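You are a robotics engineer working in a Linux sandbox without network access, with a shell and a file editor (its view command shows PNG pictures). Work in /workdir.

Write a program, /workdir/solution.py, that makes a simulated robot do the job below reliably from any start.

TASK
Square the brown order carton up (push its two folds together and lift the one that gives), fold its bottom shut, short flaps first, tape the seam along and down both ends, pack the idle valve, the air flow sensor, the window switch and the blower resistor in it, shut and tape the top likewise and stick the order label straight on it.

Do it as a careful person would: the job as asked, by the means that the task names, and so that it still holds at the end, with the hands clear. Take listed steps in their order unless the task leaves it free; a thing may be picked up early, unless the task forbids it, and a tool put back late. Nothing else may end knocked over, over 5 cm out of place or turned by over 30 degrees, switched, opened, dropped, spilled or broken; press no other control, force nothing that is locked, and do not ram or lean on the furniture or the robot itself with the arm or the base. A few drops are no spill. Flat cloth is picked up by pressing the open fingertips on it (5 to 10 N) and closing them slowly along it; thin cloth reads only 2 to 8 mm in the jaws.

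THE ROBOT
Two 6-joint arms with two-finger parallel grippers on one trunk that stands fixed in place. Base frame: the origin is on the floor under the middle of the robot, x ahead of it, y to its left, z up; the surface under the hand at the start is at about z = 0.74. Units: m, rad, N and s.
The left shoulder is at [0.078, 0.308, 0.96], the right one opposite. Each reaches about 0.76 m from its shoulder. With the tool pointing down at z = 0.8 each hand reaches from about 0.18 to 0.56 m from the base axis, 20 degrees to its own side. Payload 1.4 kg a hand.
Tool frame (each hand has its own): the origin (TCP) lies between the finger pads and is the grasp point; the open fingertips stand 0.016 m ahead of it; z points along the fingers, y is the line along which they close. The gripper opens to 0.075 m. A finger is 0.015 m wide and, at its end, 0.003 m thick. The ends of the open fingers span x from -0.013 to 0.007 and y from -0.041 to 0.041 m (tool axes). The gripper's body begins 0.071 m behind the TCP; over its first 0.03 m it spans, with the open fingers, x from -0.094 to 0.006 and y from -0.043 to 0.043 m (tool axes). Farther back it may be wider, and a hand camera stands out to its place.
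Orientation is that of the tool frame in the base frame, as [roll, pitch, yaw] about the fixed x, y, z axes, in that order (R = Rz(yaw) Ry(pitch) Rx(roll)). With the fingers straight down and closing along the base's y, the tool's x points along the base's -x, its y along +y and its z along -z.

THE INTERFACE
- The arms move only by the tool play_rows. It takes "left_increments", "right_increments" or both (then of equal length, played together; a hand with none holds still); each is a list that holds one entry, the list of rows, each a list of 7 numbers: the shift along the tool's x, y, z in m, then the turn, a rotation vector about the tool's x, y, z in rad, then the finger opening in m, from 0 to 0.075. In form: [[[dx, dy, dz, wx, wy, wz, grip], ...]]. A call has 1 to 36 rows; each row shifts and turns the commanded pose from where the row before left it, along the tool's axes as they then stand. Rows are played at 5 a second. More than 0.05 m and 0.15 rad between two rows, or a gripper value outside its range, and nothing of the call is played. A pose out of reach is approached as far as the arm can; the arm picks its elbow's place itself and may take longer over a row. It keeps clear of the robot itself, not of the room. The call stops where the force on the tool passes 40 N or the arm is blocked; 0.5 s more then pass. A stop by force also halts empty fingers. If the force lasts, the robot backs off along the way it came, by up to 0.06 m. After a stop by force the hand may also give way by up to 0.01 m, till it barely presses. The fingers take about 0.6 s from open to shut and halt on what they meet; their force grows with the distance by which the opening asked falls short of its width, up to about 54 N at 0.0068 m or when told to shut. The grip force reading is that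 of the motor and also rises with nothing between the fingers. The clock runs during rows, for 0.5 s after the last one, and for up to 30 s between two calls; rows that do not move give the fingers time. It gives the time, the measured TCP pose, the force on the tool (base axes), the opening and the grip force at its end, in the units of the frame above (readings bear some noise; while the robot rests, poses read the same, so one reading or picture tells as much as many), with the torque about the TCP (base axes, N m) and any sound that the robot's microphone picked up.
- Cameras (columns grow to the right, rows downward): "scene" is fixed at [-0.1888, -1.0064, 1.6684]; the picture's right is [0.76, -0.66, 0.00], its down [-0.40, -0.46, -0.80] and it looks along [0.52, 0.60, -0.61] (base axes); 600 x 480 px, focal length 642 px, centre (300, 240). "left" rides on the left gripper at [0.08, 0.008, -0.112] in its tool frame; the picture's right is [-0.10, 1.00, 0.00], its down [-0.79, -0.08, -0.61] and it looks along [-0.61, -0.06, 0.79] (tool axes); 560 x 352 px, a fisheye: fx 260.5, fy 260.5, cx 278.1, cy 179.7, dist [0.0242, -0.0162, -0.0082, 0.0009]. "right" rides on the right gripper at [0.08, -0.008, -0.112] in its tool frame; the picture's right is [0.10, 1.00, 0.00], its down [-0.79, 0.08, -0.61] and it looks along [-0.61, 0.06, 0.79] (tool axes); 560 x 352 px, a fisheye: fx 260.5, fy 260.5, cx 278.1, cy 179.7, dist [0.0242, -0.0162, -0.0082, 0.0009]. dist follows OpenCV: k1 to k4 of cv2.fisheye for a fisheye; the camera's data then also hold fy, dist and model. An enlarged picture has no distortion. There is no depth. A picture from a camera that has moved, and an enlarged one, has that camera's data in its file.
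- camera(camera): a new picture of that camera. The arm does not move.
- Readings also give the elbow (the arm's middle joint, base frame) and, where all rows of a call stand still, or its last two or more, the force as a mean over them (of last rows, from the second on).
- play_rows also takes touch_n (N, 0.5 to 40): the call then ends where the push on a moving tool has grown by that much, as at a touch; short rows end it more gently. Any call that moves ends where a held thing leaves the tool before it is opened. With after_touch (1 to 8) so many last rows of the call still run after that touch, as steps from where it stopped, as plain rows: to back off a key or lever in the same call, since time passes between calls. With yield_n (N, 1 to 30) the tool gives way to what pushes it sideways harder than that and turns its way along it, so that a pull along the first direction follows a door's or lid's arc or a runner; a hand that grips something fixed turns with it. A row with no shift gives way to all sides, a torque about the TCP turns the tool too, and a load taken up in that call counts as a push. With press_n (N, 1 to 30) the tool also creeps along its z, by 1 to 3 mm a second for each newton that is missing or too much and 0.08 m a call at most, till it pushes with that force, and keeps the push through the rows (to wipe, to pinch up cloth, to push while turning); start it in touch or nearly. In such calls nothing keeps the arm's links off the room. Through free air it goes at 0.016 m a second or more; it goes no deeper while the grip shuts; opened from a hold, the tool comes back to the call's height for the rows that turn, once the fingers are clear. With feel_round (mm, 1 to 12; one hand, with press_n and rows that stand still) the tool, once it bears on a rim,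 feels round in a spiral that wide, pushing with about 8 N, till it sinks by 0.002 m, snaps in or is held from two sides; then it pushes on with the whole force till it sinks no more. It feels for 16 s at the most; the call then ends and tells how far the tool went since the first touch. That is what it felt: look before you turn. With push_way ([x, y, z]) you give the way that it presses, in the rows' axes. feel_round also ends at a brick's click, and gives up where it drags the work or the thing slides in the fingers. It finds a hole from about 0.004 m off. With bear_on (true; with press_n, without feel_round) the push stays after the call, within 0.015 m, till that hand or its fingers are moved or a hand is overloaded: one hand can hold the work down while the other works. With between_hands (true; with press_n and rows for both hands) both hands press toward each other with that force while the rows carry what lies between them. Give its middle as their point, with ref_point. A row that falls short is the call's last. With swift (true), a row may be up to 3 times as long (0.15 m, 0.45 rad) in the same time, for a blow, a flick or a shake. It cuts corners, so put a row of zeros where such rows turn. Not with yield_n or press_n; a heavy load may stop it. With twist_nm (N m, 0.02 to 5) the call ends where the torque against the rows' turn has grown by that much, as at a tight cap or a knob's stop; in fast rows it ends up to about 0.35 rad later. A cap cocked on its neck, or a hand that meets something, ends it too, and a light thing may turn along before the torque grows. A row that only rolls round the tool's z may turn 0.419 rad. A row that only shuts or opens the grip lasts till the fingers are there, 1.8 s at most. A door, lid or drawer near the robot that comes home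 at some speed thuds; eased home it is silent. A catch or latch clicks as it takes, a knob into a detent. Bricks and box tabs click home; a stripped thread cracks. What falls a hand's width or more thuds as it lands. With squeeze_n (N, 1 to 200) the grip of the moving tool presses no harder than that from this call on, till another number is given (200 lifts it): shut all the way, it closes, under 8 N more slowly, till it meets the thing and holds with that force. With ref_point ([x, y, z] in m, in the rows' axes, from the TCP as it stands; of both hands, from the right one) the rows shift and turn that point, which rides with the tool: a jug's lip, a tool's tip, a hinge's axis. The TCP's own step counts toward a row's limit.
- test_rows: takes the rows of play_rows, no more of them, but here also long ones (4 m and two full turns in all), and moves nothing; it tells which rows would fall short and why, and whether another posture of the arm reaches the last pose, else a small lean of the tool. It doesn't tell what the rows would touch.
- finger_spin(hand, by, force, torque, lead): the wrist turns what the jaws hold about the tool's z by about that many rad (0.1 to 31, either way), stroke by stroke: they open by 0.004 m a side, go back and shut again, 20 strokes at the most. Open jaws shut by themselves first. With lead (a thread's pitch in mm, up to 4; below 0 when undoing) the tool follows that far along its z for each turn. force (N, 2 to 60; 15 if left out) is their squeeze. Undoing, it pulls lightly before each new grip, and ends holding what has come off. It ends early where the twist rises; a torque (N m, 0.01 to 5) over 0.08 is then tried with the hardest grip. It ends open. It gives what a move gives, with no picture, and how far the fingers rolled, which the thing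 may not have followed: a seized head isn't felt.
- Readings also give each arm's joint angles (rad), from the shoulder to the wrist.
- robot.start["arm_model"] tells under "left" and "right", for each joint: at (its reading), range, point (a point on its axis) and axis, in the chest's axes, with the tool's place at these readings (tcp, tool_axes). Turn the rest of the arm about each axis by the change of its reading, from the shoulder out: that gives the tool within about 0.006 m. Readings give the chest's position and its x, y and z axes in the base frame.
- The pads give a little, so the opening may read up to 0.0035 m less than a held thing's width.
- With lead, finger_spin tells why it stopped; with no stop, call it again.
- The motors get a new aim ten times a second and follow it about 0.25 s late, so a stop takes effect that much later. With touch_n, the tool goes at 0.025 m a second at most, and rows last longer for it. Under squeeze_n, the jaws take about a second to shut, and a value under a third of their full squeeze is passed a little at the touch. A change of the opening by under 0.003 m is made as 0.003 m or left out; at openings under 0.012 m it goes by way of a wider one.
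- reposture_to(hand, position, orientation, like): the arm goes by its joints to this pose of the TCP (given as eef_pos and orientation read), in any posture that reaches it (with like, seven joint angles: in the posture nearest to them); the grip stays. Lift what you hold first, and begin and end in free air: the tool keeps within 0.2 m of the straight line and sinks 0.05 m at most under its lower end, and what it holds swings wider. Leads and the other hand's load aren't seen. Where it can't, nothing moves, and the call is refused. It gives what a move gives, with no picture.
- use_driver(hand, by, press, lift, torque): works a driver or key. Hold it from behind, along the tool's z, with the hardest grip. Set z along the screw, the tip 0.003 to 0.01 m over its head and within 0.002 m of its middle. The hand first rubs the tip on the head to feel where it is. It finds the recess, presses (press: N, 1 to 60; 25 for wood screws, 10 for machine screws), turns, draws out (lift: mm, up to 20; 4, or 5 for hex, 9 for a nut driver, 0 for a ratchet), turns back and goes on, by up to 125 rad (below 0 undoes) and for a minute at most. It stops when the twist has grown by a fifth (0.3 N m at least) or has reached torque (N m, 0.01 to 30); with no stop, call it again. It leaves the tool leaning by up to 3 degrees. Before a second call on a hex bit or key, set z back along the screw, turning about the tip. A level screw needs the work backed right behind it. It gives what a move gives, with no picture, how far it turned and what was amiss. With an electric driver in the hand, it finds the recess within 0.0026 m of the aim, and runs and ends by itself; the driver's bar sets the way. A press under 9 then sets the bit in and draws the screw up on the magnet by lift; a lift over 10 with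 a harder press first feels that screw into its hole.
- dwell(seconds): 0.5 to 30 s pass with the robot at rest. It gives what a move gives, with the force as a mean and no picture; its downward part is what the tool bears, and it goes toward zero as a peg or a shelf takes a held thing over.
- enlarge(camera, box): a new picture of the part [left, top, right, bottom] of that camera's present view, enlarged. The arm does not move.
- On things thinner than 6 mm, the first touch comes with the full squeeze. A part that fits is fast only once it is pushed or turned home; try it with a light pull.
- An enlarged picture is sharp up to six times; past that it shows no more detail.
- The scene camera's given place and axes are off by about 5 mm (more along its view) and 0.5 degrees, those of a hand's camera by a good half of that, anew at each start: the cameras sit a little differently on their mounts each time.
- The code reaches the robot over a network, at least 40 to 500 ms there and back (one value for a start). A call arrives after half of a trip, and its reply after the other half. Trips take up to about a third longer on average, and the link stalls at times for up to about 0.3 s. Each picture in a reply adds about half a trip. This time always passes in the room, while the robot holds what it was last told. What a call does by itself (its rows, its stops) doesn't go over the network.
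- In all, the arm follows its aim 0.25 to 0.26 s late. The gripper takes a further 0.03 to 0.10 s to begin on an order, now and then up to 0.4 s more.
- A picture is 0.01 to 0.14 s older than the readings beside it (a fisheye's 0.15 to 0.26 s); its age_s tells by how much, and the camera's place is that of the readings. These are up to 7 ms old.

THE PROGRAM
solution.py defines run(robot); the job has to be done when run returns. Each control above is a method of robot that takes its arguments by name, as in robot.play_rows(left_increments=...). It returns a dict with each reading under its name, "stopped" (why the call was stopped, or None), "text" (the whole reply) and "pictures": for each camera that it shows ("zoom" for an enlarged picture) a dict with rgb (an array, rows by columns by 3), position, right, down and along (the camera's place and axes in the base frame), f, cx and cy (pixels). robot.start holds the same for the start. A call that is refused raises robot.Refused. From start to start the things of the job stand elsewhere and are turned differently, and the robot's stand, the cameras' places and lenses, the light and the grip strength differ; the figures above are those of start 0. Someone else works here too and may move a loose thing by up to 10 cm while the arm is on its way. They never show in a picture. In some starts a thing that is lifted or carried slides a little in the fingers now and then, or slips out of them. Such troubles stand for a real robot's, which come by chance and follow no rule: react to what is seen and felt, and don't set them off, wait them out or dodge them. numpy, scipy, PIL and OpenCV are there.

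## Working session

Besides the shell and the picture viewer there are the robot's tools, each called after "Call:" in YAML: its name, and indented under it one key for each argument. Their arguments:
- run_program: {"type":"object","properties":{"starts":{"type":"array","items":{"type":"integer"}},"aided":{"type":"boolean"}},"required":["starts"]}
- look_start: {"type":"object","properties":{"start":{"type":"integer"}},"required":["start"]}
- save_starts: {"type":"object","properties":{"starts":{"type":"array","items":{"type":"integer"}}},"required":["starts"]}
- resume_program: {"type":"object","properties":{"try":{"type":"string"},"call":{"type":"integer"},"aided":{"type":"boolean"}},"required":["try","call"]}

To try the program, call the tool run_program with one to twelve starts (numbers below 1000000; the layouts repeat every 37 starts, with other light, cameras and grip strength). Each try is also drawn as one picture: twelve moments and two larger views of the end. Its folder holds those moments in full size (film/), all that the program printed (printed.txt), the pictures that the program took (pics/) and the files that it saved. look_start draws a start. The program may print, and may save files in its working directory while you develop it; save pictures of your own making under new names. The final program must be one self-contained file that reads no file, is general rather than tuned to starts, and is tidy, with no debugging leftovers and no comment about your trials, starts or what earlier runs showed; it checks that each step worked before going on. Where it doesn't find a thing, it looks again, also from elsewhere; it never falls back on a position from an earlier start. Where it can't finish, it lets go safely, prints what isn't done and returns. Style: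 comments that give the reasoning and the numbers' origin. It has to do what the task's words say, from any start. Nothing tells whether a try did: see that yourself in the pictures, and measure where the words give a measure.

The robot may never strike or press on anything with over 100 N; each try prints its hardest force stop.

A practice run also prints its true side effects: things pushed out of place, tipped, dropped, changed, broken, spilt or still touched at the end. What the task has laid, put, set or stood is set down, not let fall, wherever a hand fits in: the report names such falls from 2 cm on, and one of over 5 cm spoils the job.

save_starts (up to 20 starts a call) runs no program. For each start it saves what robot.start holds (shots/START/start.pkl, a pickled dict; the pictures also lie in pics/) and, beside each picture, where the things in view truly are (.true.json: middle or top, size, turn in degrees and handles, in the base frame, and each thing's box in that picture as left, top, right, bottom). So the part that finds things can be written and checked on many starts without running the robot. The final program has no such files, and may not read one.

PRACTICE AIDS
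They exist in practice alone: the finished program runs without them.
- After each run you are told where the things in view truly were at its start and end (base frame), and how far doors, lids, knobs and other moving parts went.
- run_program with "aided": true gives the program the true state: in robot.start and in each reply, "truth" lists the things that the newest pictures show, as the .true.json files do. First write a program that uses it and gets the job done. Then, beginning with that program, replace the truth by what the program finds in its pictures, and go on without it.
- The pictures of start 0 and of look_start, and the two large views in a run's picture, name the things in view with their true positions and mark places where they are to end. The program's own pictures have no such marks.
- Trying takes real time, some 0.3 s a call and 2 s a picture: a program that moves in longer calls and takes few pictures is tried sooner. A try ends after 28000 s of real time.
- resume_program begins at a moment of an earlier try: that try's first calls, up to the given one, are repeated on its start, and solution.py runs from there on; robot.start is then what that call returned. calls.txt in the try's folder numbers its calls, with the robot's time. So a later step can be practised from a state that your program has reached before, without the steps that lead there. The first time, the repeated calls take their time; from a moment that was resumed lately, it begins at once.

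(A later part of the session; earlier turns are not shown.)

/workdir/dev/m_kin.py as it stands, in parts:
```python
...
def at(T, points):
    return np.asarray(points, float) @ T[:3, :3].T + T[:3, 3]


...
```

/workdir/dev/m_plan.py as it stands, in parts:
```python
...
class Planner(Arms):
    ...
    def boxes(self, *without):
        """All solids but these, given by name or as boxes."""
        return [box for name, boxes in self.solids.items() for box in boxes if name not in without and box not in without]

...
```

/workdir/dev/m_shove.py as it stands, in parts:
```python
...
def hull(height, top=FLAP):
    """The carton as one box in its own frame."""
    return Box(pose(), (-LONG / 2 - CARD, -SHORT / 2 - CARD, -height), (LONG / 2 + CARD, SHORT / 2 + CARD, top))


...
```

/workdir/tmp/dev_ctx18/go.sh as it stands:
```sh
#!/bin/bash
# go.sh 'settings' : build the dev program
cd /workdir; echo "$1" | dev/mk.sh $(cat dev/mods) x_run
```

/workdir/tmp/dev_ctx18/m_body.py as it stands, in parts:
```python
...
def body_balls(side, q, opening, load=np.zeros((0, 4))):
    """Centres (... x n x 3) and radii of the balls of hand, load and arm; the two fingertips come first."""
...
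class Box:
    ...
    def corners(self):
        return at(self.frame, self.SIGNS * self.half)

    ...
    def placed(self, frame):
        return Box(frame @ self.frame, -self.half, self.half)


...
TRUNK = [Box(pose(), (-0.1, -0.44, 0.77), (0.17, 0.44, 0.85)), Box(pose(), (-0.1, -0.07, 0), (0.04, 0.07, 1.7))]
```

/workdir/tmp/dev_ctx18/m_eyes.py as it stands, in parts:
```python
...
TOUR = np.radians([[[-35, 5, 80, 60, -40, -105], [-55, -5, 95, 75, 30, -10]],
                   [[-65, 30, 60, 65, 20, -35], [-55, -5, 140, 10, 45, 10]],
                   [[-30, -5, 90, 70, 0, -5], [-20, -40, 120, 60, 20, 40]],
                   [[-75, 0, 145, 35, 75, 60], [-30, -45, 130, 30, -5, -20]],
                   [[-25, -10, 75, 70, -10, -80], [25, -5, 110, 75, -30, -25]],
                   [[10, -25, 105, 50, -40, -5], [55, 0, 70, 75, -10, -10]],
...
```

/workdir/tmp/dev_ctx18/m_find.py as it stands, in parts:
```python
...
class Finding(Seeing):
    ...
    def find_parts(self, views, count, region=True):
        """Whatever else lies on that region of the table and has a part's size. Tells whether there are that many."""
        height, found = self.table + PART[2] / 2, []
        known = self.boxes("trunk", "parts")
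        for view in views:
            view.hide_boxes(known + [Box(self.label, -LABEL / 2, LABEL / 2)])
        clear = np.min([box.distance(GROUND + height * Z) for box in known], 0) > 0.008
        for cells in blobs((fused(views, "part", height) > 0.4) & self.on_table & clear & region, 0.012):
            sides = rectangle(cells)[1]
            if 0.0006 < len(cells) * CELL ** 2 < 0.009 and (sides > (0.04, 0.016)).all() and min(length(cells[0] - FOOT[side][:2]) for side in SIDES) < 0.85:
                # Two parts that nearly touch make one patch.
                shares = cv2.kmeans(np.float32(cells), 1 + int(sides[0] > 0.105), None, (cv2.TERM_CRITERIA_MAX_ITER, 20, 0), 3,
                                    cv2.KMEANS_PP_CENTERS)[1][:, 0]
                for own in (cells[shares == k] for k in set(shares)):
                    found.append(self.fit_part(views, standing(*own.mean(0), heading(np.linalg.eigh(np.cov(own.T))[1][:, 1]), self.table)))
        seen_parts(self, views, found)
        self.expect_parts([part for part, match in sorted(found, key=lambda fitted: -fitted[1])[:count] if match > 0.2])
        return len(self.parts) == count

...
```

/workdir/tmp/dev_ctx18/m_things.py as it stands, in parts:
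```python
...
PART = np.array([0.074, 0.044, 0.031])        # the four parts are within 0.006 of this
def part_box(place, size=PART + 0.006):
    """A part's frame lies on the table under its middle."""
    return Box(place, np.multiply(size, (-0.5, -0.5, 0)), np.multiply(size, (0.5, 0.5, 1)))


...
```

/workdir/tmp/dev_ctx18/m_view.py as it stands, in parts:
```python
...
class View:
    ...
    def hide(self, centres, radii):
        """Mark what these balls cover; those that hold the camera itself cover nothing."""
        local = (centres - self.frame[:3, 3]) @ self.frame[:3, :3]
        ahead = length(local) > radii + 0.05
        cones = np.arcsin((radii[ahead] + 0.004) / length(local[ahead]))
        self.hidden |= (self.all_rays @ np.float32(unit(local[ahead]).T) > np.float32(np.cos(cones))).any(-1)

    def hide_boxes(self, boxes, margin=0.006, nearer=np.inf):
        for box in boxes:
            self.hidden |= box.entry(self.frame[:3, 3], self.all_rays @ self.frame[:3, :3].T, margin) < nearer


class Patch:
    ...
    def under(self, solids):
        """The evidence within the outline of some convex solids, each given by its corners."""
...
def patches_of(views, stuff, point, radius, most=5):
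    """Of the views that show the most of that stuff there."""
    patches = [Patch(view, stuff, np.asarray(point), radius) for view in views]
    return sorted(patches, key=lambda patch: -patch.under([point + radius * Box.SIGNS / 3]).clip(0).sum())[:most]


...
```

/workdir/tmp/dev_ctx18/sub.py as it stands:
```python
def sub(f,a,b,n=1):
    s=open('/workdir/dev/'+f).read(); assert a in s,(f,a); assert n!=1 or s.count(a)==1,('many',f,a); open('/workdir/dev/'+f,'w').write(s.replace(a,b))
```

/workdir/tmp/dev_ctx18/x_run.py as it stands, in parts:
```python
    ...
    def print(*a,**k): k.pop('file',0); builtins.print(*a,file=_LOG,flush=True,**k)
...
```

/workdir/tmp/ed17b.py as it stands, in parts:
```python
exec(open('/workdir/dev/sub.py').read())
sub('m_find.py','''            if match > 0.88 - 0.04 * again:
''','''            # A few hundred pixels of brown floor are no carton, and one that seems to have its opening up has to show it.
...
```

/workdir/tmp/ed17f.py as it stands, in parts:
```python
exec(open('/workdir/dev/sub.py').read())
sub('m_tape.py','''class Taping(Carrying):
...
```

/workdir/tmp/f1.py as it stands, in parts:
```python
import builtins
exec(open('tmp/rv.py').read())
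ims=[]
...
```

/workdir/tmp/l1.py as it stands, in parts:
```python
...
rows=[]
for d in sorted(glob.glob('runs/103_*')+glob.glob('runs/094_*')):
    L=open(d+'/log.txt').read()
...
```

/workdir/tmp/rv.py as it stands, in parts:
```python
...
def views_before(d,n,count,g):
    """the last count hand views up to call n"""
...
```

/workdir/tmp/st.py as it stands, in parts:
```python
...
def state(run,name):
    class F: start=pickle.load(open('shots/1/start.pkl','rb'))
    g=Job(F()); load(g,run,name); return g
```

View /workdir/tmp/x.png

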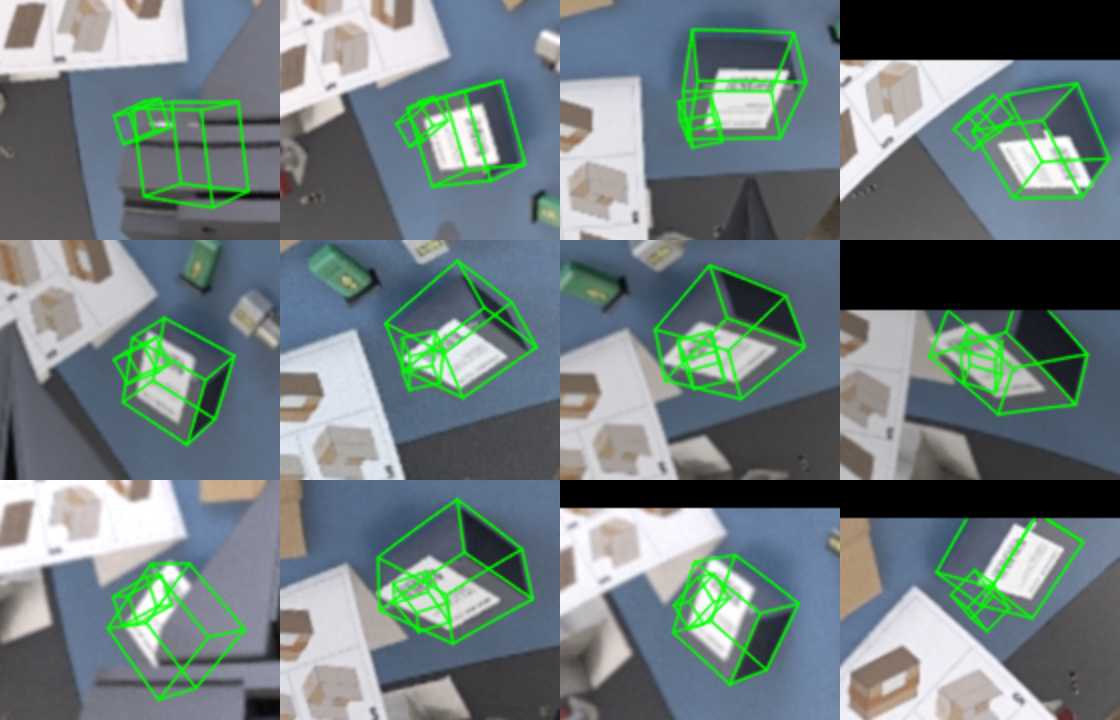

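```bash
cd /workdir; sed -n 86,139p dev/m_view.py; cat > tmp/f2.py <<'E'
import builtins,sys,json
exec(open('tmp/rv.py').read())
def seen_parts(g,views,found):
    out=[]
    for p,m in sorted(found,key=lambda f:-f[1]):
        pts=part_box(p,PART).corners(); n=0
        for pa in patches_of(views,'part',at(p,PART[2]/2*Z),0.075):
            e=pa.under([pts]); n+=e.mean() if len(e) else 0
        out.append('%.2f %.2f m%.2f n%.1f'%(*p[:2,3],m,n))
    builtins.print(r,' | '.join(out if len(out)!=4 else [o.split(' ',2)[2] for o in out]),flush=True)
for d in sorted(glob.glob('runs/10[356]_*')+glob.glob('runs/094_*'))[int(sys.argv[1])::2]:
    r=d[5:]
    g=state(r,'found'); vs=views_before(d,29,2*len(TOUR),g)
    for v,w in zip(vs,[vs[k^1] for k in range(len(vs))]): v.hide(*body_balls(w.name,w.joints,0))
    for v in vs: v.hide_boxes(g.solids["sheet"][:1] + g.solids["carton"])
    g.find_parts(vs,4)
E
python3 - <<'E'
exec(open('/workdir/dev/sub.py').read())
sub('m_find.py','''        known = self.boxes("trunk", "parts")
''','''        known = self.boxes("trunk", "parts") + TRUNK[:1] + ([hull(self.carton.height).placed(self.carton.frame)] if self.carton else [])
''')
E
dev/go.sh ''; (timeout 550 python3 tmp/f2.py 0 > tmp/f2a.txt 2>&1 & timeout 550 python3 tmp/f2.py 1 > tmp/f2b.txt 2>&1; wait); sort tmp/f2?.txt | cut -c1-230
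```

```text
class Patch:
    """A view's evidence round a point, as a camera without distortion would show it."""

    def __init__(self, view, stuff, point, radius):
        way = point - view.frame[:3, 3]
        self.frame = pose(view.frame[:3, 3], frame_zx(way, view.frame[:3, 0]))
        self.half = int(np.clip(radius / 0.0012, 70, 180))
        self.focal = self.half / np.tan(np.arcsin(min(radius / length(way), 0.82)))
        rows, columns = (np.indices((2 * self.half, 2 * self.half)) - self.half) / self.focal
        rays = np.dstack([columns, rows, np.ones_like(rows)])
        # Each pixel counts as much as it covers of the real picture, but no more than from 0.4 m away.
        self.evidence = view.sample(view.evidence(stuff), at(self.frame, rays))
        self.evidence *= (view.focal[0] / self.focal * min(length(way) / 0.4, 1)) ** 2 / length(rays) ** 3

    def under(self, solids):
        """The evidence within the outline of some convex solids, each given by its corners."""
        mask = np.zeros(self.evidence.shape, np.uint8)
        for corners in solids:
            local = (corners - self.frame[:3, 3]) @ self.frame[:3, :3]
            pixels = local[:, :2] / np.maximum(local[:, 2:], 0.01) * self.focal + self.half
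            cv2.fillConvexPoly(mask, cv2.convexHull(np.int32(16 * pixels)), 1, shift=4)
        return self.evidence[mask.view(bool)]


def agreement(evidence):
    return evidence.sum() / (np.abs(evidence).sum() + 30)


def fit(patches, model, guess, spread, rounds=20):
    """The numbers for which a model's outline holds the most evidence, found by ever narrower trials.
    Also gives the mean evidence within that outline: near 1 if the thing is really there."""
    random, count = np.random.default_rng(0), 12 + 4 * len(guess)
    middle, shape = np.zeros(len(guess)), np.eye(len(guess))

    def evidence(steps):
        solids = model(*(guess + steps * spread))
        return np.concatenate([patch.under(solids) for patch in patches])

    for _ in range(rounds):
        trials = random.multivariate_normal(middle, shape, count)
        best = trials[np.argsort([10 * steps @ steps - evidence(steps).sum() for steps in trials])[:count // 4]]
        shape = 0.55 * shape + 0.45 * (best - middle).T @ (best - middle) / len(best)
        middle = best.mean(0)
    return guess + middle * spread, agreement(evidence(middle))


def patches_of(views, stuff, point, radius, most=5):
    """Of the views that show the most of that stuff there."""
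    patches = [Patch(view, stuff, np.asarray(point), radius) for view in views]
    return sorted(patches, key=lambda patch: -patch.under([point + radius * Box.SIGNS / 3]).clip(0).sum())[:most]


def corners_of(boxes):
    return [box.corners() for box in boxes]
094_start100 m0.91 n1.1 | m0.81 n0.6 | m0.68 n0.1 | m0.64 n0.1
094_start101 m0.85 n0.6 | m0.73 n0.4 | m0.56 n0.2 | m0.29 n-0.2
094_start102 0.43 0.02 m0.93 n0.9 | 0.68 0.14 m0.86 n0.6 | 0.55 -0.02 m0.81 n0.8 | 0.52 0.11 m0.70 n0.3 | 0.84 -0.08 m0.62 n0.0
094_start103 m0.90 n0.8 | m0.85 n0.3 | m0.72 n0.3 | m0.41 n-0.3
094_start104 m0.91 n0.6 | m0.84 n0.7 | m0.61 n-0.1 | m0.55 n0.1
094_start105 m0.92 n0.6 | m0.90 n0.3 | m0.70 n-0.0 | m0.70 n0.4
094_start106 m0.91 n0.6 | m0.83 n0.7 | m0.65 n-0.1 | m0.64 n0.1
094_start107 m0.89 n0.6 | m0.84 n0.5 | m0.75 n0.2 | m0.66 n-0.1
094_start108 m0.87 n0.9 | m0.84 n0.8 | m0.62 n0.1 | m0.61 n-0.4
094_start109 m0.94 n0.7 | m0.87 n0.5 | m0.65 n-0.1 | m0.65 n0.1
094_start110 0.39 -0.03 m0.93 n0.8 | 0.39 0.07 m0.76 n0.6 | 0.44 0.17 m0.70 n0.2 | 0.27 0.03 m0.62 n-0.1 | 0.31 -0.95 m0.57 n0.1 | 0.48 -0.94 m0.44 n0.0
094_start111 m0.92 n0.8 | m0.85 n0.4 | m0.84 n0.2 | m0.66 n-0.0
103_start112 m0.91 n0.8 | m0.85 n0.3 | m0.83 n0.5 | m0.69 n0.0
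103_start113 m0.82 n0.6 | m0.79 n0.6 | m0.78 n0.6 | m0.46 n-0.1
103_start114 m0.89 n0.4 | m0.89 n0.4 | m0.84 n0.4 | m0.67 n-0.1
103_start115 m0.88 n0.5 | m0.84 n0.6 | m0.80 n0.2 | m0.72 n-0.0
103_start116 0.57 0.07 m0.91 n0.5 | 0.32 -0.05 m0.86 n0.6 | 0.50 -0.06 m0.69 n-0.3 | 0.46 0.12 m0.68 n0.1 | 0.75 -0.15 m0.65 n0.0 | 0.81 -0.13 m0.46 n0.1
103_start117 0.33 0.04 m0.78 n0.5 | 0.44 0.07 m0.72 n0.7 | 0.35 0.15 m0.64 n0.5 | 0.30 -0.04 m0.44 n-0.2 | 0.28 -0.94 m0.34 n0.0 | 0.18 -0.92 m-0.07 n-0.0
103_start118 m0.82 n0.7 | m0.73 n0.5 | m0.70 n0.2 | m0.66 n-0.2
103_start119 m0.91 n0.7 | m0.84 n0.6 | m0.84 n0.2 | m0.65 n-0.0
103_start120 m0.92 n0.6 | m0.81 n0.4 | m0.74 n0.3 | m0.74 n0.1
103_start121 m0.94 n0.6 | m0.86 n0.2 | m0.85 n0.8 | m0.65 n-0.0
103_start122 m0.87 n0.6 | m0.86 n0.6 | m0.76 n0.9 | m0.70 n-0.0
103_start123 m0.90 n0.8 | m0.89 n0.7 | m0.86 n0.7 | m0.70 n0.0
105_start124 m0.88 n0.6 | m0.81 n0.6 | m0.68 n0.2 | m0.67 n-0.1
105_start125 0.48 0.08 m0.85 n0.5 | 0.25 -0.04 m0.80 n0.6 | 0.41 -0.05 m0.71 n0.4 | 0.30 0.06 m0.65 n-0.1 | 0.13 -0.94 m-0.39 n-0.0
105_start126 0.50 0.29 m0.87 n0.6 | 0.62 0.07 m0.79 n0.3 | 0.58 0.17 m0.75 n0.6 | 0.86 0.21 m0.61 n0.0 | 0.80 0.16 m0.58 n0.0 | 0.42 0.06 m0.58 n-0.1
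105_start127 m0.90 n0.6 | m0.84 n0.5 | m0.65 n-0.1 | m0.43 n-0.1
105_start128 m0.92 n0.9 | m0.87 n0.5 | m0.87 n0.6 | m0.66 n-0.1
105_start129 0.51 0.13 m0.90 n0.7 | 0.59 0.09 m0.84 n0.3 | 0.54 -0.02 m0.81 n0.5 | 0.40 -0.04 m0.61 n-0.0 | 0.24 -0.94 m0.51 n0.0 | 0.42 -0.98 m0.42 n0.0
105_start130 m0.84 n0.8 | m0.73 n0.8 | m0.69 n0.2 | m0.67 n-0.0
105_start131 m0.85 n0.3 | m0.84 n0.6 | m0.69 n0.5 | m0.56 n-0.2
105_start132 0.33 0.00 m0.93 n0.8 | 0.45 0.19 m0.82 n0.2 | 0.35 0.18 m0.75 n0.3 | 0.33 -0.90 m0.64 n0.1 | 0.43 -0.00 m0.58 n-0.2 | 0.89 -0.61 m0.51 n0.1 | 0.91 0.07 m0.51 n0.0 | 0.91 0.25 m0.45 n0.0 | 0.59 -0.90 m0.36 n0.0 | 0.89 
105_start133 0.26 0.28 m0.90 n1.3 | 0.43 0.24 m0.87 n0.5 | 0.50 0.15 m0.81 n0.7 | 0.33 0.15 m0.67 n0.0 | 0.75 0.07 m-0.14 n-0.0
105_start134 m0.86 n0.8 | m0.83 n0.6 | m0.73 n0.8 | m0.65 n0.0
105_start135 m0.87 n0.7 | m0.75 n0.5 | m0.69 n-0.2 | m0.63 n0.1
106_start125 0.48 0.08 m0.84 n0.5 | 0.25 -0.04 m0.81 n0.6 | 0.41 -0.05 m0.71 n0.4 | 0.30 0.06 m0.66 n-0.1 | 0.14 -0.94 m-0.39 n-0.0
106_start128 m0.92 n0.9 | m0.87 n0.5 | m0.85 n0.7 | m0.67 n-0.0
106_start131 0.43 0.12 m0.85 n0.6 | 0.39 0.04 m0.83 n0.3 | 0.55 0.03 m0.69 n0.5 | 0.87 -0.03 m0.69 n0.0 | 0.64 0.18 m0.54 n-0.2
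106_start136 0.50 0.14 m0.87 n0.8 | 0.53 -0.06 m0.81 n0.5 | 0.30 -0.95 m0.71 n0.1 | 0.54 0.04 m0.58 n0.1 | 0.51 -0.98 m0.53 n0.1 | 0.72 0.09 m0.44 n-0.2
106_start137 m0.91 n1.1 | m0.82 n0.6 | m0.66 n0.2 | m0.64 n0.1
106_start138 m0.84 n0.6 | m0.70 n0.3 | m0.61 n0.2 | m0.30 n-0.2
106_start139 0.43 0.02 m0.93 n0.6 | 0.68 0.14 m0.85 n0.3 | 0.55 -0.03 m0.76 n0.5 | 0.52 0.11 m0.65 n-0.2 | 0.85 -0.07 m0.31 n0.0 | 0.21 -0.90 m0.20 n-0.0 | 0.15 -0.88 m-0.10 n-0.0
106_start140 m0.91 n0.8 | m0.77 n0.3 | m0.75 n0.3 | m0.44 n-0.2
106_start141 m0.92 n0.7 | m0.84 n0.7 | m0.74 n-0.0 | m0.55 n0.1
106_start142 m0.92 n0.5 | m0.89 n0.3 | m0.71 n0.4 | m0.68 n-0.1
106_start143 m0.91 n0.5 | m0.82 n0.6 | m0.64 n-0.1 | m0.53 n0.0
106_start144 0.38 0.02 m0.90 n0.6 | 0.54 0.20 m0.82 n0.5 | 0.37 0.19 m0.78 n0.3 | 0.28 -0.06 m0.69 n-0.1 | 0.31 -0.93 m0.52 n0.0 | 0.82 -0.73 m0.35 n0.0 | 0.82 -0.66 m0.06 n-0.0 | 0.18 -0.91 m-0.05 n-0.0
```

```bash
cd /workdir; sed -i 's/n+=e.mean() if len(e) else 0/n+=e.clip(0).sum()/; s/n%.1f/n%.0f/' tmp/f2.py;  (timeout 550 python3 tmp/f2.py 0 > tmp/f2a.txt 2>&1 & timeout 550 python3 tmp/f2.py 1 > tmp/f2b.txt 2>&1; wait); python3 - <<'E'
import re
L=open('/workdir/tmp/f2a.txt').readlines()+open('/workdir/tmp/f2b.txt').readlines()
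t=[]
for l in sorted(L):
    c=l.split(' ',1)[1].split('|')
    if len(c)==4: t+=[int(x.split('n')[1]) for x in c]
    else: print(l[:12],' '.join('%s,%s:%s'%(x.split()[0],x.split()[1],x.split('n')[1].strip()) for x in c))
print(sorted(t)[:25],sorted(t)[len(t)//2])
E
```

```text
094_start102 0.43,0.02:3886 0.68,0.14:2468 0.55,-0.02:3489 0.52,0.11:2514 0.84,-0.08:72
094_start110 0.39,-0.03:3661 0.39,0.07:2976 0.44,0.17:2616 0.27,0.03:1470 0.31,-0.95:462 0.48,-0.94:406
103_start116 0.57,0.07:3009 0.32,-0.05:2745 0.50,-0.06:1659 0.46,0.12:1859 0.75,-0.15:132 0.81,-0.13:182
103_start117 0.33,0.04:2752 0.44,0.07:3950 0.35,0.15:2871 0.30,-0.04:1633 0.28,-0.94:366 0.18,-0.92:118
105_start125 0.48,0.08:3095 0.25,-0.04:2464 0.41,-0.05:3076 0.30,0.06:1659 0.13,-0.94:22
105_start126 0.50,0.29:3406 0.62,0.07:2383 0.58,0.17:3281 0.86,0.21:55 0.80,0.16:44 0.42,0.06:1396
105_start129 0.51,0.13:3373 0.59,0.09:2643 0.54,-0.02:3107 0.40,-0.04:1539 0.24,-0.94:398 0.42,-0.98:360
105_start132 0.33,0.00:3203 0.45,0.19:2970 0.35,0.18:1910 0.33,-0.90:583 0.43,-0.00:1768 0.89,-0.61:374 0.91,0.07:421 0.91,0.25:412 0.59,-0.90:338 0.89,-0.53:258
105_start133 0.26,0.28:4639 0.43,0.24:3623 0.50,0.15:3473 0.33,0.15:1019 0.75,0.07:19
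106_start125 0.48,0.08:3115 0.25,-0.04:2478 0.41,-0.05:3091 0.30,0.06:1644 0.14,-0.94:22
106_start131 0.43,0.12:2671 0.39,0.04:2146 0.55,0.03:3092 0.87,-0.03:180 0.64,0.18:1499
106_start136 0.50,0.14:3821 0.53,-0.06:3075 0.30,-0.95:542 0.54,0.04:2216 0.51,-0.98:378 0.72,0.09:1065
106_start139 0.43,0.02:3178 0.68,0.14:2071 0.55,-0.03:2908 0.52,0.11:1751 0.85,-0.07:120 0.21,-0.90:269 0.15,-0.88:90
106_start144 0.38,0.02:2567 0.54,0.20:3076 0.37,0.19:2819 0.28,-0.06:1435 0.31,-0.93:483 0.82,-0.73:372 0.82,-0.66:158 0.18,-0.91:114
[1009, 1248, 1284, 1317, 1320, 1333, 1384, 1387, 1388, 1388, 1393, 1411, 1416, 1416, 1432, 1461, 1464, 1480, 1495, 1502, 1564, 1567, 1573, 1575, 1649] 2482
```

```bash
cd /workdir && ls dev && cp -r dev tmp/dev_ctx19 && cat dev/m_find.py
```

```text
base.py
dbg.py
dry.py
go.sh
guard.py
kin.py
last.sh
lay.py
lf.py
lg.sh
m_arm.py
m_body.py
m_carry.py
m_carton.py
m_erect.py
m_eyes.py
m_find.py
m_fold.py
m_job.py
m_kin.py
m_label.py
m_pack.py
m_plan.py
m_shove.py
m_tape.py
m_things.py
m_view.py
mk.sh
mods
mont.py
off.py
old_twist.py
p.sh
seen.sh
sl.sh
stubs.py
sub.py
sum.sh
tp.py
worlds.pkl
x_fold.py
x_gun.py
x_run.py

# ------------------------------------------------------------------ finding the things

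CELL = 0.004
GROUND = np.stack(np.meshgrid(np.arange(0.1, 1.1, CELL), np.arange(-1, 0.7, CELL), 0, indexing="ij"), -1)[:, :, 0]


def fused(views, stuff, height):
    """What the views say, from -1 to 1, about each cell of a level sheet. Near and steep views count most."""
    points, total, weight = GROUND + height * Z, 0, 1e-3
    for view in views:
        way = points - view.frame[:3, 3]
        evidence = view.sample(view.evidence(stuff), points) * (way[..., 2] / length(way) ** 2) ** 2
        total, weight = total + evidence, weight + np.abs(evidence)
    return total / weight


def blobs(mask, thinnest):
    """The cells of each connected patch, the largest first."""
    size = int(thinnest / CELL) | 1
    mask = cv2.morphologyEx(np.uint8(mask), cv2.MORPH_OPEN, cv2.getStructuringElement(cv2.MORPH_ELLIPSE, (size, size)))
    count, labels = cv2.connectedComponents(mask, connectivity=4)
    return sorted((GROUND[labels == k][:, :2] for k in range(1, count)), key=len, reverse=True)


def rectangle(cells):
    """Middle, heading of the longer side, and both sides of the tightest rectangle."""
    middle, sides, angle = cv2.minAreaRect(np.float32(cells))
    return np.array([*middle, angle + 90 * (sides[0] < sides[1])]), np.sort(sides)[::-1]


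def likest(found, sides, name):
    """The patch that is most like a rectangle with these sides."""
    misfits = [length(rectangle(cells)[1] / sides - 1) for cells in found]
    if min(misfits, default=1) > 0.45:
        raise Failed("the %s is not in sight" % name)
    return found[np.argmin(misfits)]


def within(outline, points):
    """How far points lie inside a convex outline that runs anticlockwise."""
    inward = unit(np.roll(outline, -1, 0) - outline) @ [[0, 1], [-1, 0]]
    return (points[..., :2] @ inward.T - dot(outline, inward)).min(-1)


class Finding(Seeing):

    outline = gun = carton = None             # the table's outline, the gun's frame, and the carton once it is open
    taped, packed = False, 0                  # the bottom, and how many parts

    def look(self, side):
        view = super().look(side)
        if self.outline is not None:
            view.mark_table(self.outline, self.table)
        return view

    def find_all(self):
        views = self.survey()
        self.find_table(views)
        self.find_flat(views, level=0.008)
        self.find_sheet(views)
        self.find_gun(views)
        self.find_label(views)
        self.gun_home = self.gun
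        if not self.find_parts(views, 4) and not self.look_for_parts(4, self.parts + [self.label]):
            raise Failed("not all four parts are in sight")

    def expect(self, carton):
        self.carton, self.solids["carton"] = carton, carton.boxes()

    def view_carton(self, again):
        """Pictures from each hand that has the carton in sight; a free hand goes to look if none has it whole."""
        points = np.vstack(corners_of(self.solids["carton"]))
        shares = {side: self.share_seen(side, arm.aim[None], points)[0] for side, arm in self.arm.items() if not arm.push.any()}
        views = []
        if again or max(shares.values()) < 0.8:
            side = RIGHT if again % 2 and not len(self.arm[RIGHT].load) or LEFT not in shares else LEFT
            views.append(self.look_at(side, points, 0.38, again))
            del shares[side]
        return views + [self.look(side) for side in shares if shares[side] > 0.4]

    def fit_carton(self, patches, carton, shear):
        for spread in ((0.012, 0.012, 4, shear), (0.05, 0.05, 15, shear), (0.006, 0.006, 3, shear)):
            change, match = fit(patches, lambda *move: corners_of(carton.moved(*move).boxes()), np.zeros(4), spread)
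            carton = carton.moved(*change)
            if match > 0.95 and length(change[:2]) < 0.025:
                break
        return sum(patch.under(corners_of(carton.boxes())).sum() for patch in patches), match, carton

    def gapes(self, views, carton):
        """For a carton just turned over: 1 if its opening is as unevenly lit as an inside (by 0.3 and more), -1 if as evenly as a wall."""
        opening = at(carton.frame, grid(np.linspace(-0.1, 0.1, 20), np.linspace(-0.065, 0.065, 14), [-carton.height]))
        lights = [view.sample(np.where(view.hidden, np.nan, view.light), opening[None], np.nan)
                  for view in views if unit(view.frame[:3, 3] - opening.mean(0))[2] > 0.4]
        spreads = [np.ptp(np.nanpercentile(light, (15, 85))) for light in lights if np.isfinite(light).sum() > 60]
        return np.clip((max(spreads, default=0.2) - 0.2) / 0.1, -1, 1) * (carton.frame[2, 2] < -0.5)

    def find_carton(self, rivals=(), shear=2.5, **folded):
        """Put right where the carton stands and, till its flaps hold it, how far it is out of square. Rivals are other ways it may be.
        Gives how well its tape is seen, from -1 to 1."""
        self.carton.folded.update(folded)
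        if self.taped or self.carton.folded[LEFT] >= 45:
            shear = self.carton.shear = 0
        self.solids["carton"] = [box for carton in (self.carton, *rivals) for box in carton.boxes()]
        for again in range(5):
            views = self.view_carton(again)
            for view in views:
                view.hide_boxes(self.boxes("carton", "sheet", "trunk"), nearer=length(self.carton.middle - view.frame[:3, 3]) + 0.08)
            patches = patches_of(views, "card", self.carton.middle, 0.25)
            fits = [self.fit_carton(patches, carton, shear) for carton in (self.carton, *rivals)]
            # Its outline is much the same whichever side it lies on, but its tape and its opening tell.
            strips = [Patch(view, "tape", self.carton.middle, 0.25) for view in views if min(self.carton.folded.values()) == 90]

            def tape(carton, ends):
                return np.concatenate([[0], *(strip.under(carton.tape(strip.frame[:3, 3], ends)) for strip in strips)])

            scores = np.array([area * (1 + 0.06 * self.gapes(views, carton)) + tape(carton, False).sum() + 2 * tape(carton, True).sum()
                               for area, _, carton in fits])
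            best = scores.argmax() if scores.max() > scores[0] + 0.012 * abs(fits[0][0]) else 0
            area, match, carton = fits[best]
            seen(self, views, carton, match); area < 6000 and print('  area', area); (rivals or strips) and print('  rivals', [(round(f[0]), round(float(self.gapes(views, f[2])), 1), round(tape(f[2], 0).sum()), round(tape(f[2], 1).sum()), round(float(agreement(tape(f[2], 0))), 2)) for f in fits])
            # A few hundred pixels of brown floor are no carton, and one that seems to have its opening up has to show it.
            sure = area > 2500 and abs(carton.shear) < 30 and (again > 1 or carton.frame[2, 2] > -0.5 or self.gapes(views, carton) > 0)
            if sure and match > 0.88 - 0.04 * again:
                self.expect(carton)
                return agreement(tape(carton, False))
        raise Failed("the carton does not stand as it should")

    def find_table(self, views):
        blue = [cells for cells in blobs(fused(views, "thing", self.table) < -0.6, 0.03) if len(cells) * CELL ** 2 > 0.02]
        if not blue:
            raise Failed("the table is not in sight")
        self.outline = cv2.approxPolyDP(cv2.convexHull(np.float32(np.vstack(blue))), 0.008, True)[:, 0]
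        self.on_table = within(self.outline, GROUND) > 0.004
        for view in views:
            view.mark_table(self.outline, self.table)

    def find_flat(self, views, level=0.0):
        """The flat carton, and from it the table's height where the views allow that."""
        cells = likest(blobs((fused(views, "card", self.table + 0.01) > 0.3) & self.on_table, 0.1), (0.41, 0.27), "flat carton")
        guess = np.r_[rectangle(cells)[0], self.table]
        # The dark slots between the flaps lie 0.035 from the middle, away from the fold that gives.
        slots = grid(np.arange(-0.045, -0.025, 0.001), (-0.11, -0.09, -0.07, 0.07, 0.09, 0.11), [0.012]).reshape(-1, 6, 3)
        contrast = np.array([[np.ptp(view.sample(np.where(view.hidden, np.nan, view.light), at(standing(*guess), slots * (way, 1, 1)), np.nan), 0)
                              for view in views] for way in (1, -1)])
        guess[2] += 180 * (np.nanmedian(contrast[1]) > np.nanmedian(contrast[0]))
        found, _ = fit(patches_of(views, "card", guess[[0, 1, 3]], 0.27, 8),
                       lambda *place: corners_of(flat_boxes(standing(*place) @ pose(-SHORT / 2 * X))), guess, (0.006, 0.006, 1.5, level))
        self.table, self.flat = found[3], standing(*found) @ pose(-SHORT / 2 * X)
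        self.solids["carton"] = flat_boxes(self.flat)

    def find_sheet(self, views):
        white = blobs((fused(views, "paper", self.table + 0.01) > 0.5) & self.on_table, 0.02)
        if not white:
            raise Failed("the instruction sheet is not in sight")
        # Its foot is the longest edge that faces the robot.
        hull = cv2.approxPolyDP(cv2.convexHull(np.float32(white[0])), 0.015, True)[:, 0]
        edges = np.roll(hull, -1, 0) - hull
        k = edges[:, 1].argmin()
        foot = standing(*(hull[k] + edges[k] / 2), heading(edges[k]) + 90, self.table)
        found, _ = fit(patches_of(views, "paper", at(foot, (0.07, 0, 0.13)), 0.3),
                       lambda *place: corners_of(sheet_boxes(foot @ standing(*place, 0))[:1]), np.zeros(3), (0.01, 0.02, 2))
        self.solids["sheet"] = sheet_boxes(foot @ standing(*found, 0))

    def find_gun(self, views):
        """The roll's hub is the broadest red thing on the table, and what is red beside that is the handle."""
        height = self.table + GUN_HALF
        for view in views:
            view.hide_boxes(self.solids["sheet"][:1] + self.solids["carton"])
        roll = GROUND[self.on_table][cv2.blur(fused(views, "red", height + GUN_HALF), (15, 15))[self.on_table].argmax(), :2]
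        red = roll - GROUND[fused(views, "red", height) > 0.3][:, :2]
        yaw = heading(red[np.abs(length(red) - 0.14) < 0.055].sum(0)) - 11
        guess = np.r_[roll - (rot(Z, yaw) @ ROLL)[:2], yaw]
        found, match = fit(patches_of(views, "gun", (*guess[:2], height), 0.19),
                           lambda *place: [at(standing(*place, height), solid) for solid in GUN_SHAPE], guess, (0.012, 0.012, 6))
        seen_gun(self, views, match, standing(*found, height))
        if match < 0.6:
            raise Failed("the tape gun is not in sight")
        self.expect_gun(standing(*found, height))

    def expect_gun(self, gun):
        self.gun, self.solids["gun"] = gun, gun_boxes(gun)

    def find_label(self, views):
        height = self.table + FEEDER_HEIGHT
        guess = rectangle(likest(blobs((fused(views, "paper", height) > 0) & self.on_table, 0.04), LABEL[:2], "label"))[0]
        found, _ = fit(patches_of(views, "paper", (*guess[:2], height), 0.1),
                       lambda *place: [Box(standing(*place, height), -LABEL / 2, LABEL / 2).corners()], guess, (0.004, 0.004, 3))
        # The feeder hands the label out towards the worker.
        self.label = standing(*found[:2], wrap(found[2], 180), height)
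        self.solids["feeder"] = feeder_boxes(self.label)

    def expect_parts(self, parts):
        self.parts, self.solids["parts"] = list(parts), [*map(part_box, parts)]

    def find_parts(self, views, count, region=True):
        """Whatever else lies on that region of the table and has a part's size. Tells whether there are that many."""
        height, found = self.table + PART[2] / 2, []
        known = self.boxes("trunk", "parts") + TRUNK[:1] + ([hull(self.carton.height).placed(self.carton.frame)] if self.carton else [])
        for view in views:
            view.hide_boxes(known + [Box(self.label, -LABEL / 2, LABEL / 2)])
        clear = np.min([box.distance(GROUND + height * Z) for box in known], 0) > 0.008
        for cells in blobs((fused(views, "part", height) > 0.4) & self.on_table & clear & region, 0.012):
            sides = rectangle(cells)[1]
            if 0.0006 < len(cells) * CELL ** 2 < 0.009 and (sides > (0.04, 0.016)).all() and min(length(cells[0] - FOOT[side][:2]) for side in SIDES) < 0.85:
                # Two parts that nearly touch make one patch.
                shares = cv2.kmeans(np.float32(cells), 1 + int(sides[0] > 0.105), None, (cv2.TERM_CRITERIA_MAX_ITER, 20, 0), 3,
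                                    cv2.KMEANS_PP_CENTERS)[1][:, 0]
                for own in (cells[shares == k] for k in set(shares)):
                    found.append(self.fit_part(views, standing(*own.mean(0), heading(np.linalg.eigh(np.cov(own.T))[1][:, 1]), self.table)))
        seen_parts(self, views, found)
        self.expect_parts([part for part, match in sorted(found, key=lambda fitted: -fitted[1])[:count] if match > 0.2])
        return len(self.parts) == count

    def look_for_parts(self, count, near):
        """Ever wider round the places where parts were last known to be."""
        points = at_each(np.array(near), 0.07 * Box.SIGNS[::2] * (1, 1, 0)).reshape(-1, 3) * (1, 1, 0) + self.table * Z
        views, away = [], length(GROUND[:, :, None, :2] - np.array(near)[:, :2, 3]).min(-1)
        for again in range(6):
            views.append(self.look_at(SIDES[again % 3 == 2], points, 0.4, again, self.boxes("trunk", "parts", "sheet", "gun")))
            if self.find_parts(views, count, away < 0.2 + 0.1 * again):
                return True
        return False

    def fit_part(self, views, guess, turned=12):
        found, match = fit(patches_of(views, "part", at(guess, PART[2] / 2 * Z), 0.075),
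                           lambda x, y, yaw, *size: [part_box(guess @ standing(x, y, yaw, 0), size).corners()],
                           np.r_[0, 0, 0, PART - 0.01 * Y], (0.004, 0.004, turned, 0.002, 0.005, 0.002))
        return guess @ standing(*found[:3], 0), match
```

```bash
cd /workdir && cat tmp/f2.py; cat tmp/rv.py; cat dev/go.sh; cat dev/sub.py
```

```text
import builtins,sys,json
exec(open('tmp/rv.py').read())
def seen_parts(g,views,found):
    out=[]
    for p,m in sorted(found,key=lambda f:-f[1]):
        pts=part_box(p,PART).corners(); n=0
        for pa in patches_of(views,'part',at(p,PART[2]/2*Z),0.075):
            e=pa.under([pts]); n+=e.clip(0).sum()
        out.append('%.2f %.2f m%.2f n%.0f'%(*p[:2,3],m,n))
    builtins.print(r,' | '.join(out if len(out)!=4 else [o.split(' ',2)[2] for o in out]),flush=True)
for d in sorted(glob.glob('runs/10[356]_*')+glob.glob('runs/094_*'))[int(sys.argv[1])::2]:
    r=d[5:]
    g=state(r,'found'); vs=views_before(d,29,2*len(TOUR),g)
    for v,w in zip(vs,[vs[k^1] for k in range(len(vs))]): v.hide(*body_balls(w.name,w.joints,0))
    for v in vs: v.hide_boxes(g.solids["sheet"][:1] + g.solids["carton"])
    g.find_parts(vs,4)
exec(open('tmp/st.py').read())
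import re,glob
def views_before(d,n,count,g):
    """the last count hand views up to call n"""
    calls=[l for l in open(d+'/calls.txt').read().split('\n') if l.strip()]; k=0; files=[]
    pics=sorted([f for f in glob.glob(d+'/pics/*.png') if '/000_' not in f],key=lambda f:int(f.split('/')[-1].split('_')[0]))
    cams=[l for l in calls if re.search(r'camera|enlarge',l)]
    num=lambda l:int(re.search(r'\d+',l)[0])
    sel=[f for f,l in zip(pics,cams) if num(l)<=n][-count:]; views=[]
    for f in sel:
        p=loadpic(f); side=f.split('_')[-1][:-4]; v=View(side,p); a=g.arm[side]
        nominal=g.eye[side][0]@inv(a.mount); q=inverse(side,v.frame@inv(nominal))[0]; a.sliding=np.zeros(6); q=q+a.unread(q)
        v.joints,v.frame=q,forward(side,q)@g.eye[side][0]; v.hide(*body_balls(side,q,0)); v.mark_table(g.outline,g.table); views.append(v)
    return views
#!/bin/bash
# go.sh 'settings' : build the dev program
cd /workdir; echo "$1" | dev/mk.sh $(cat dev/mods) x_run
def sub(f,a,b,n=1):
    s=open('/workdir/dev/'+f).read(); assert a in s,(f,a); assert n!=1 or s.count(a)==1,('many',f,a); open('/workdir/dev/'+f,'w').write(s.replace(a,b))
```

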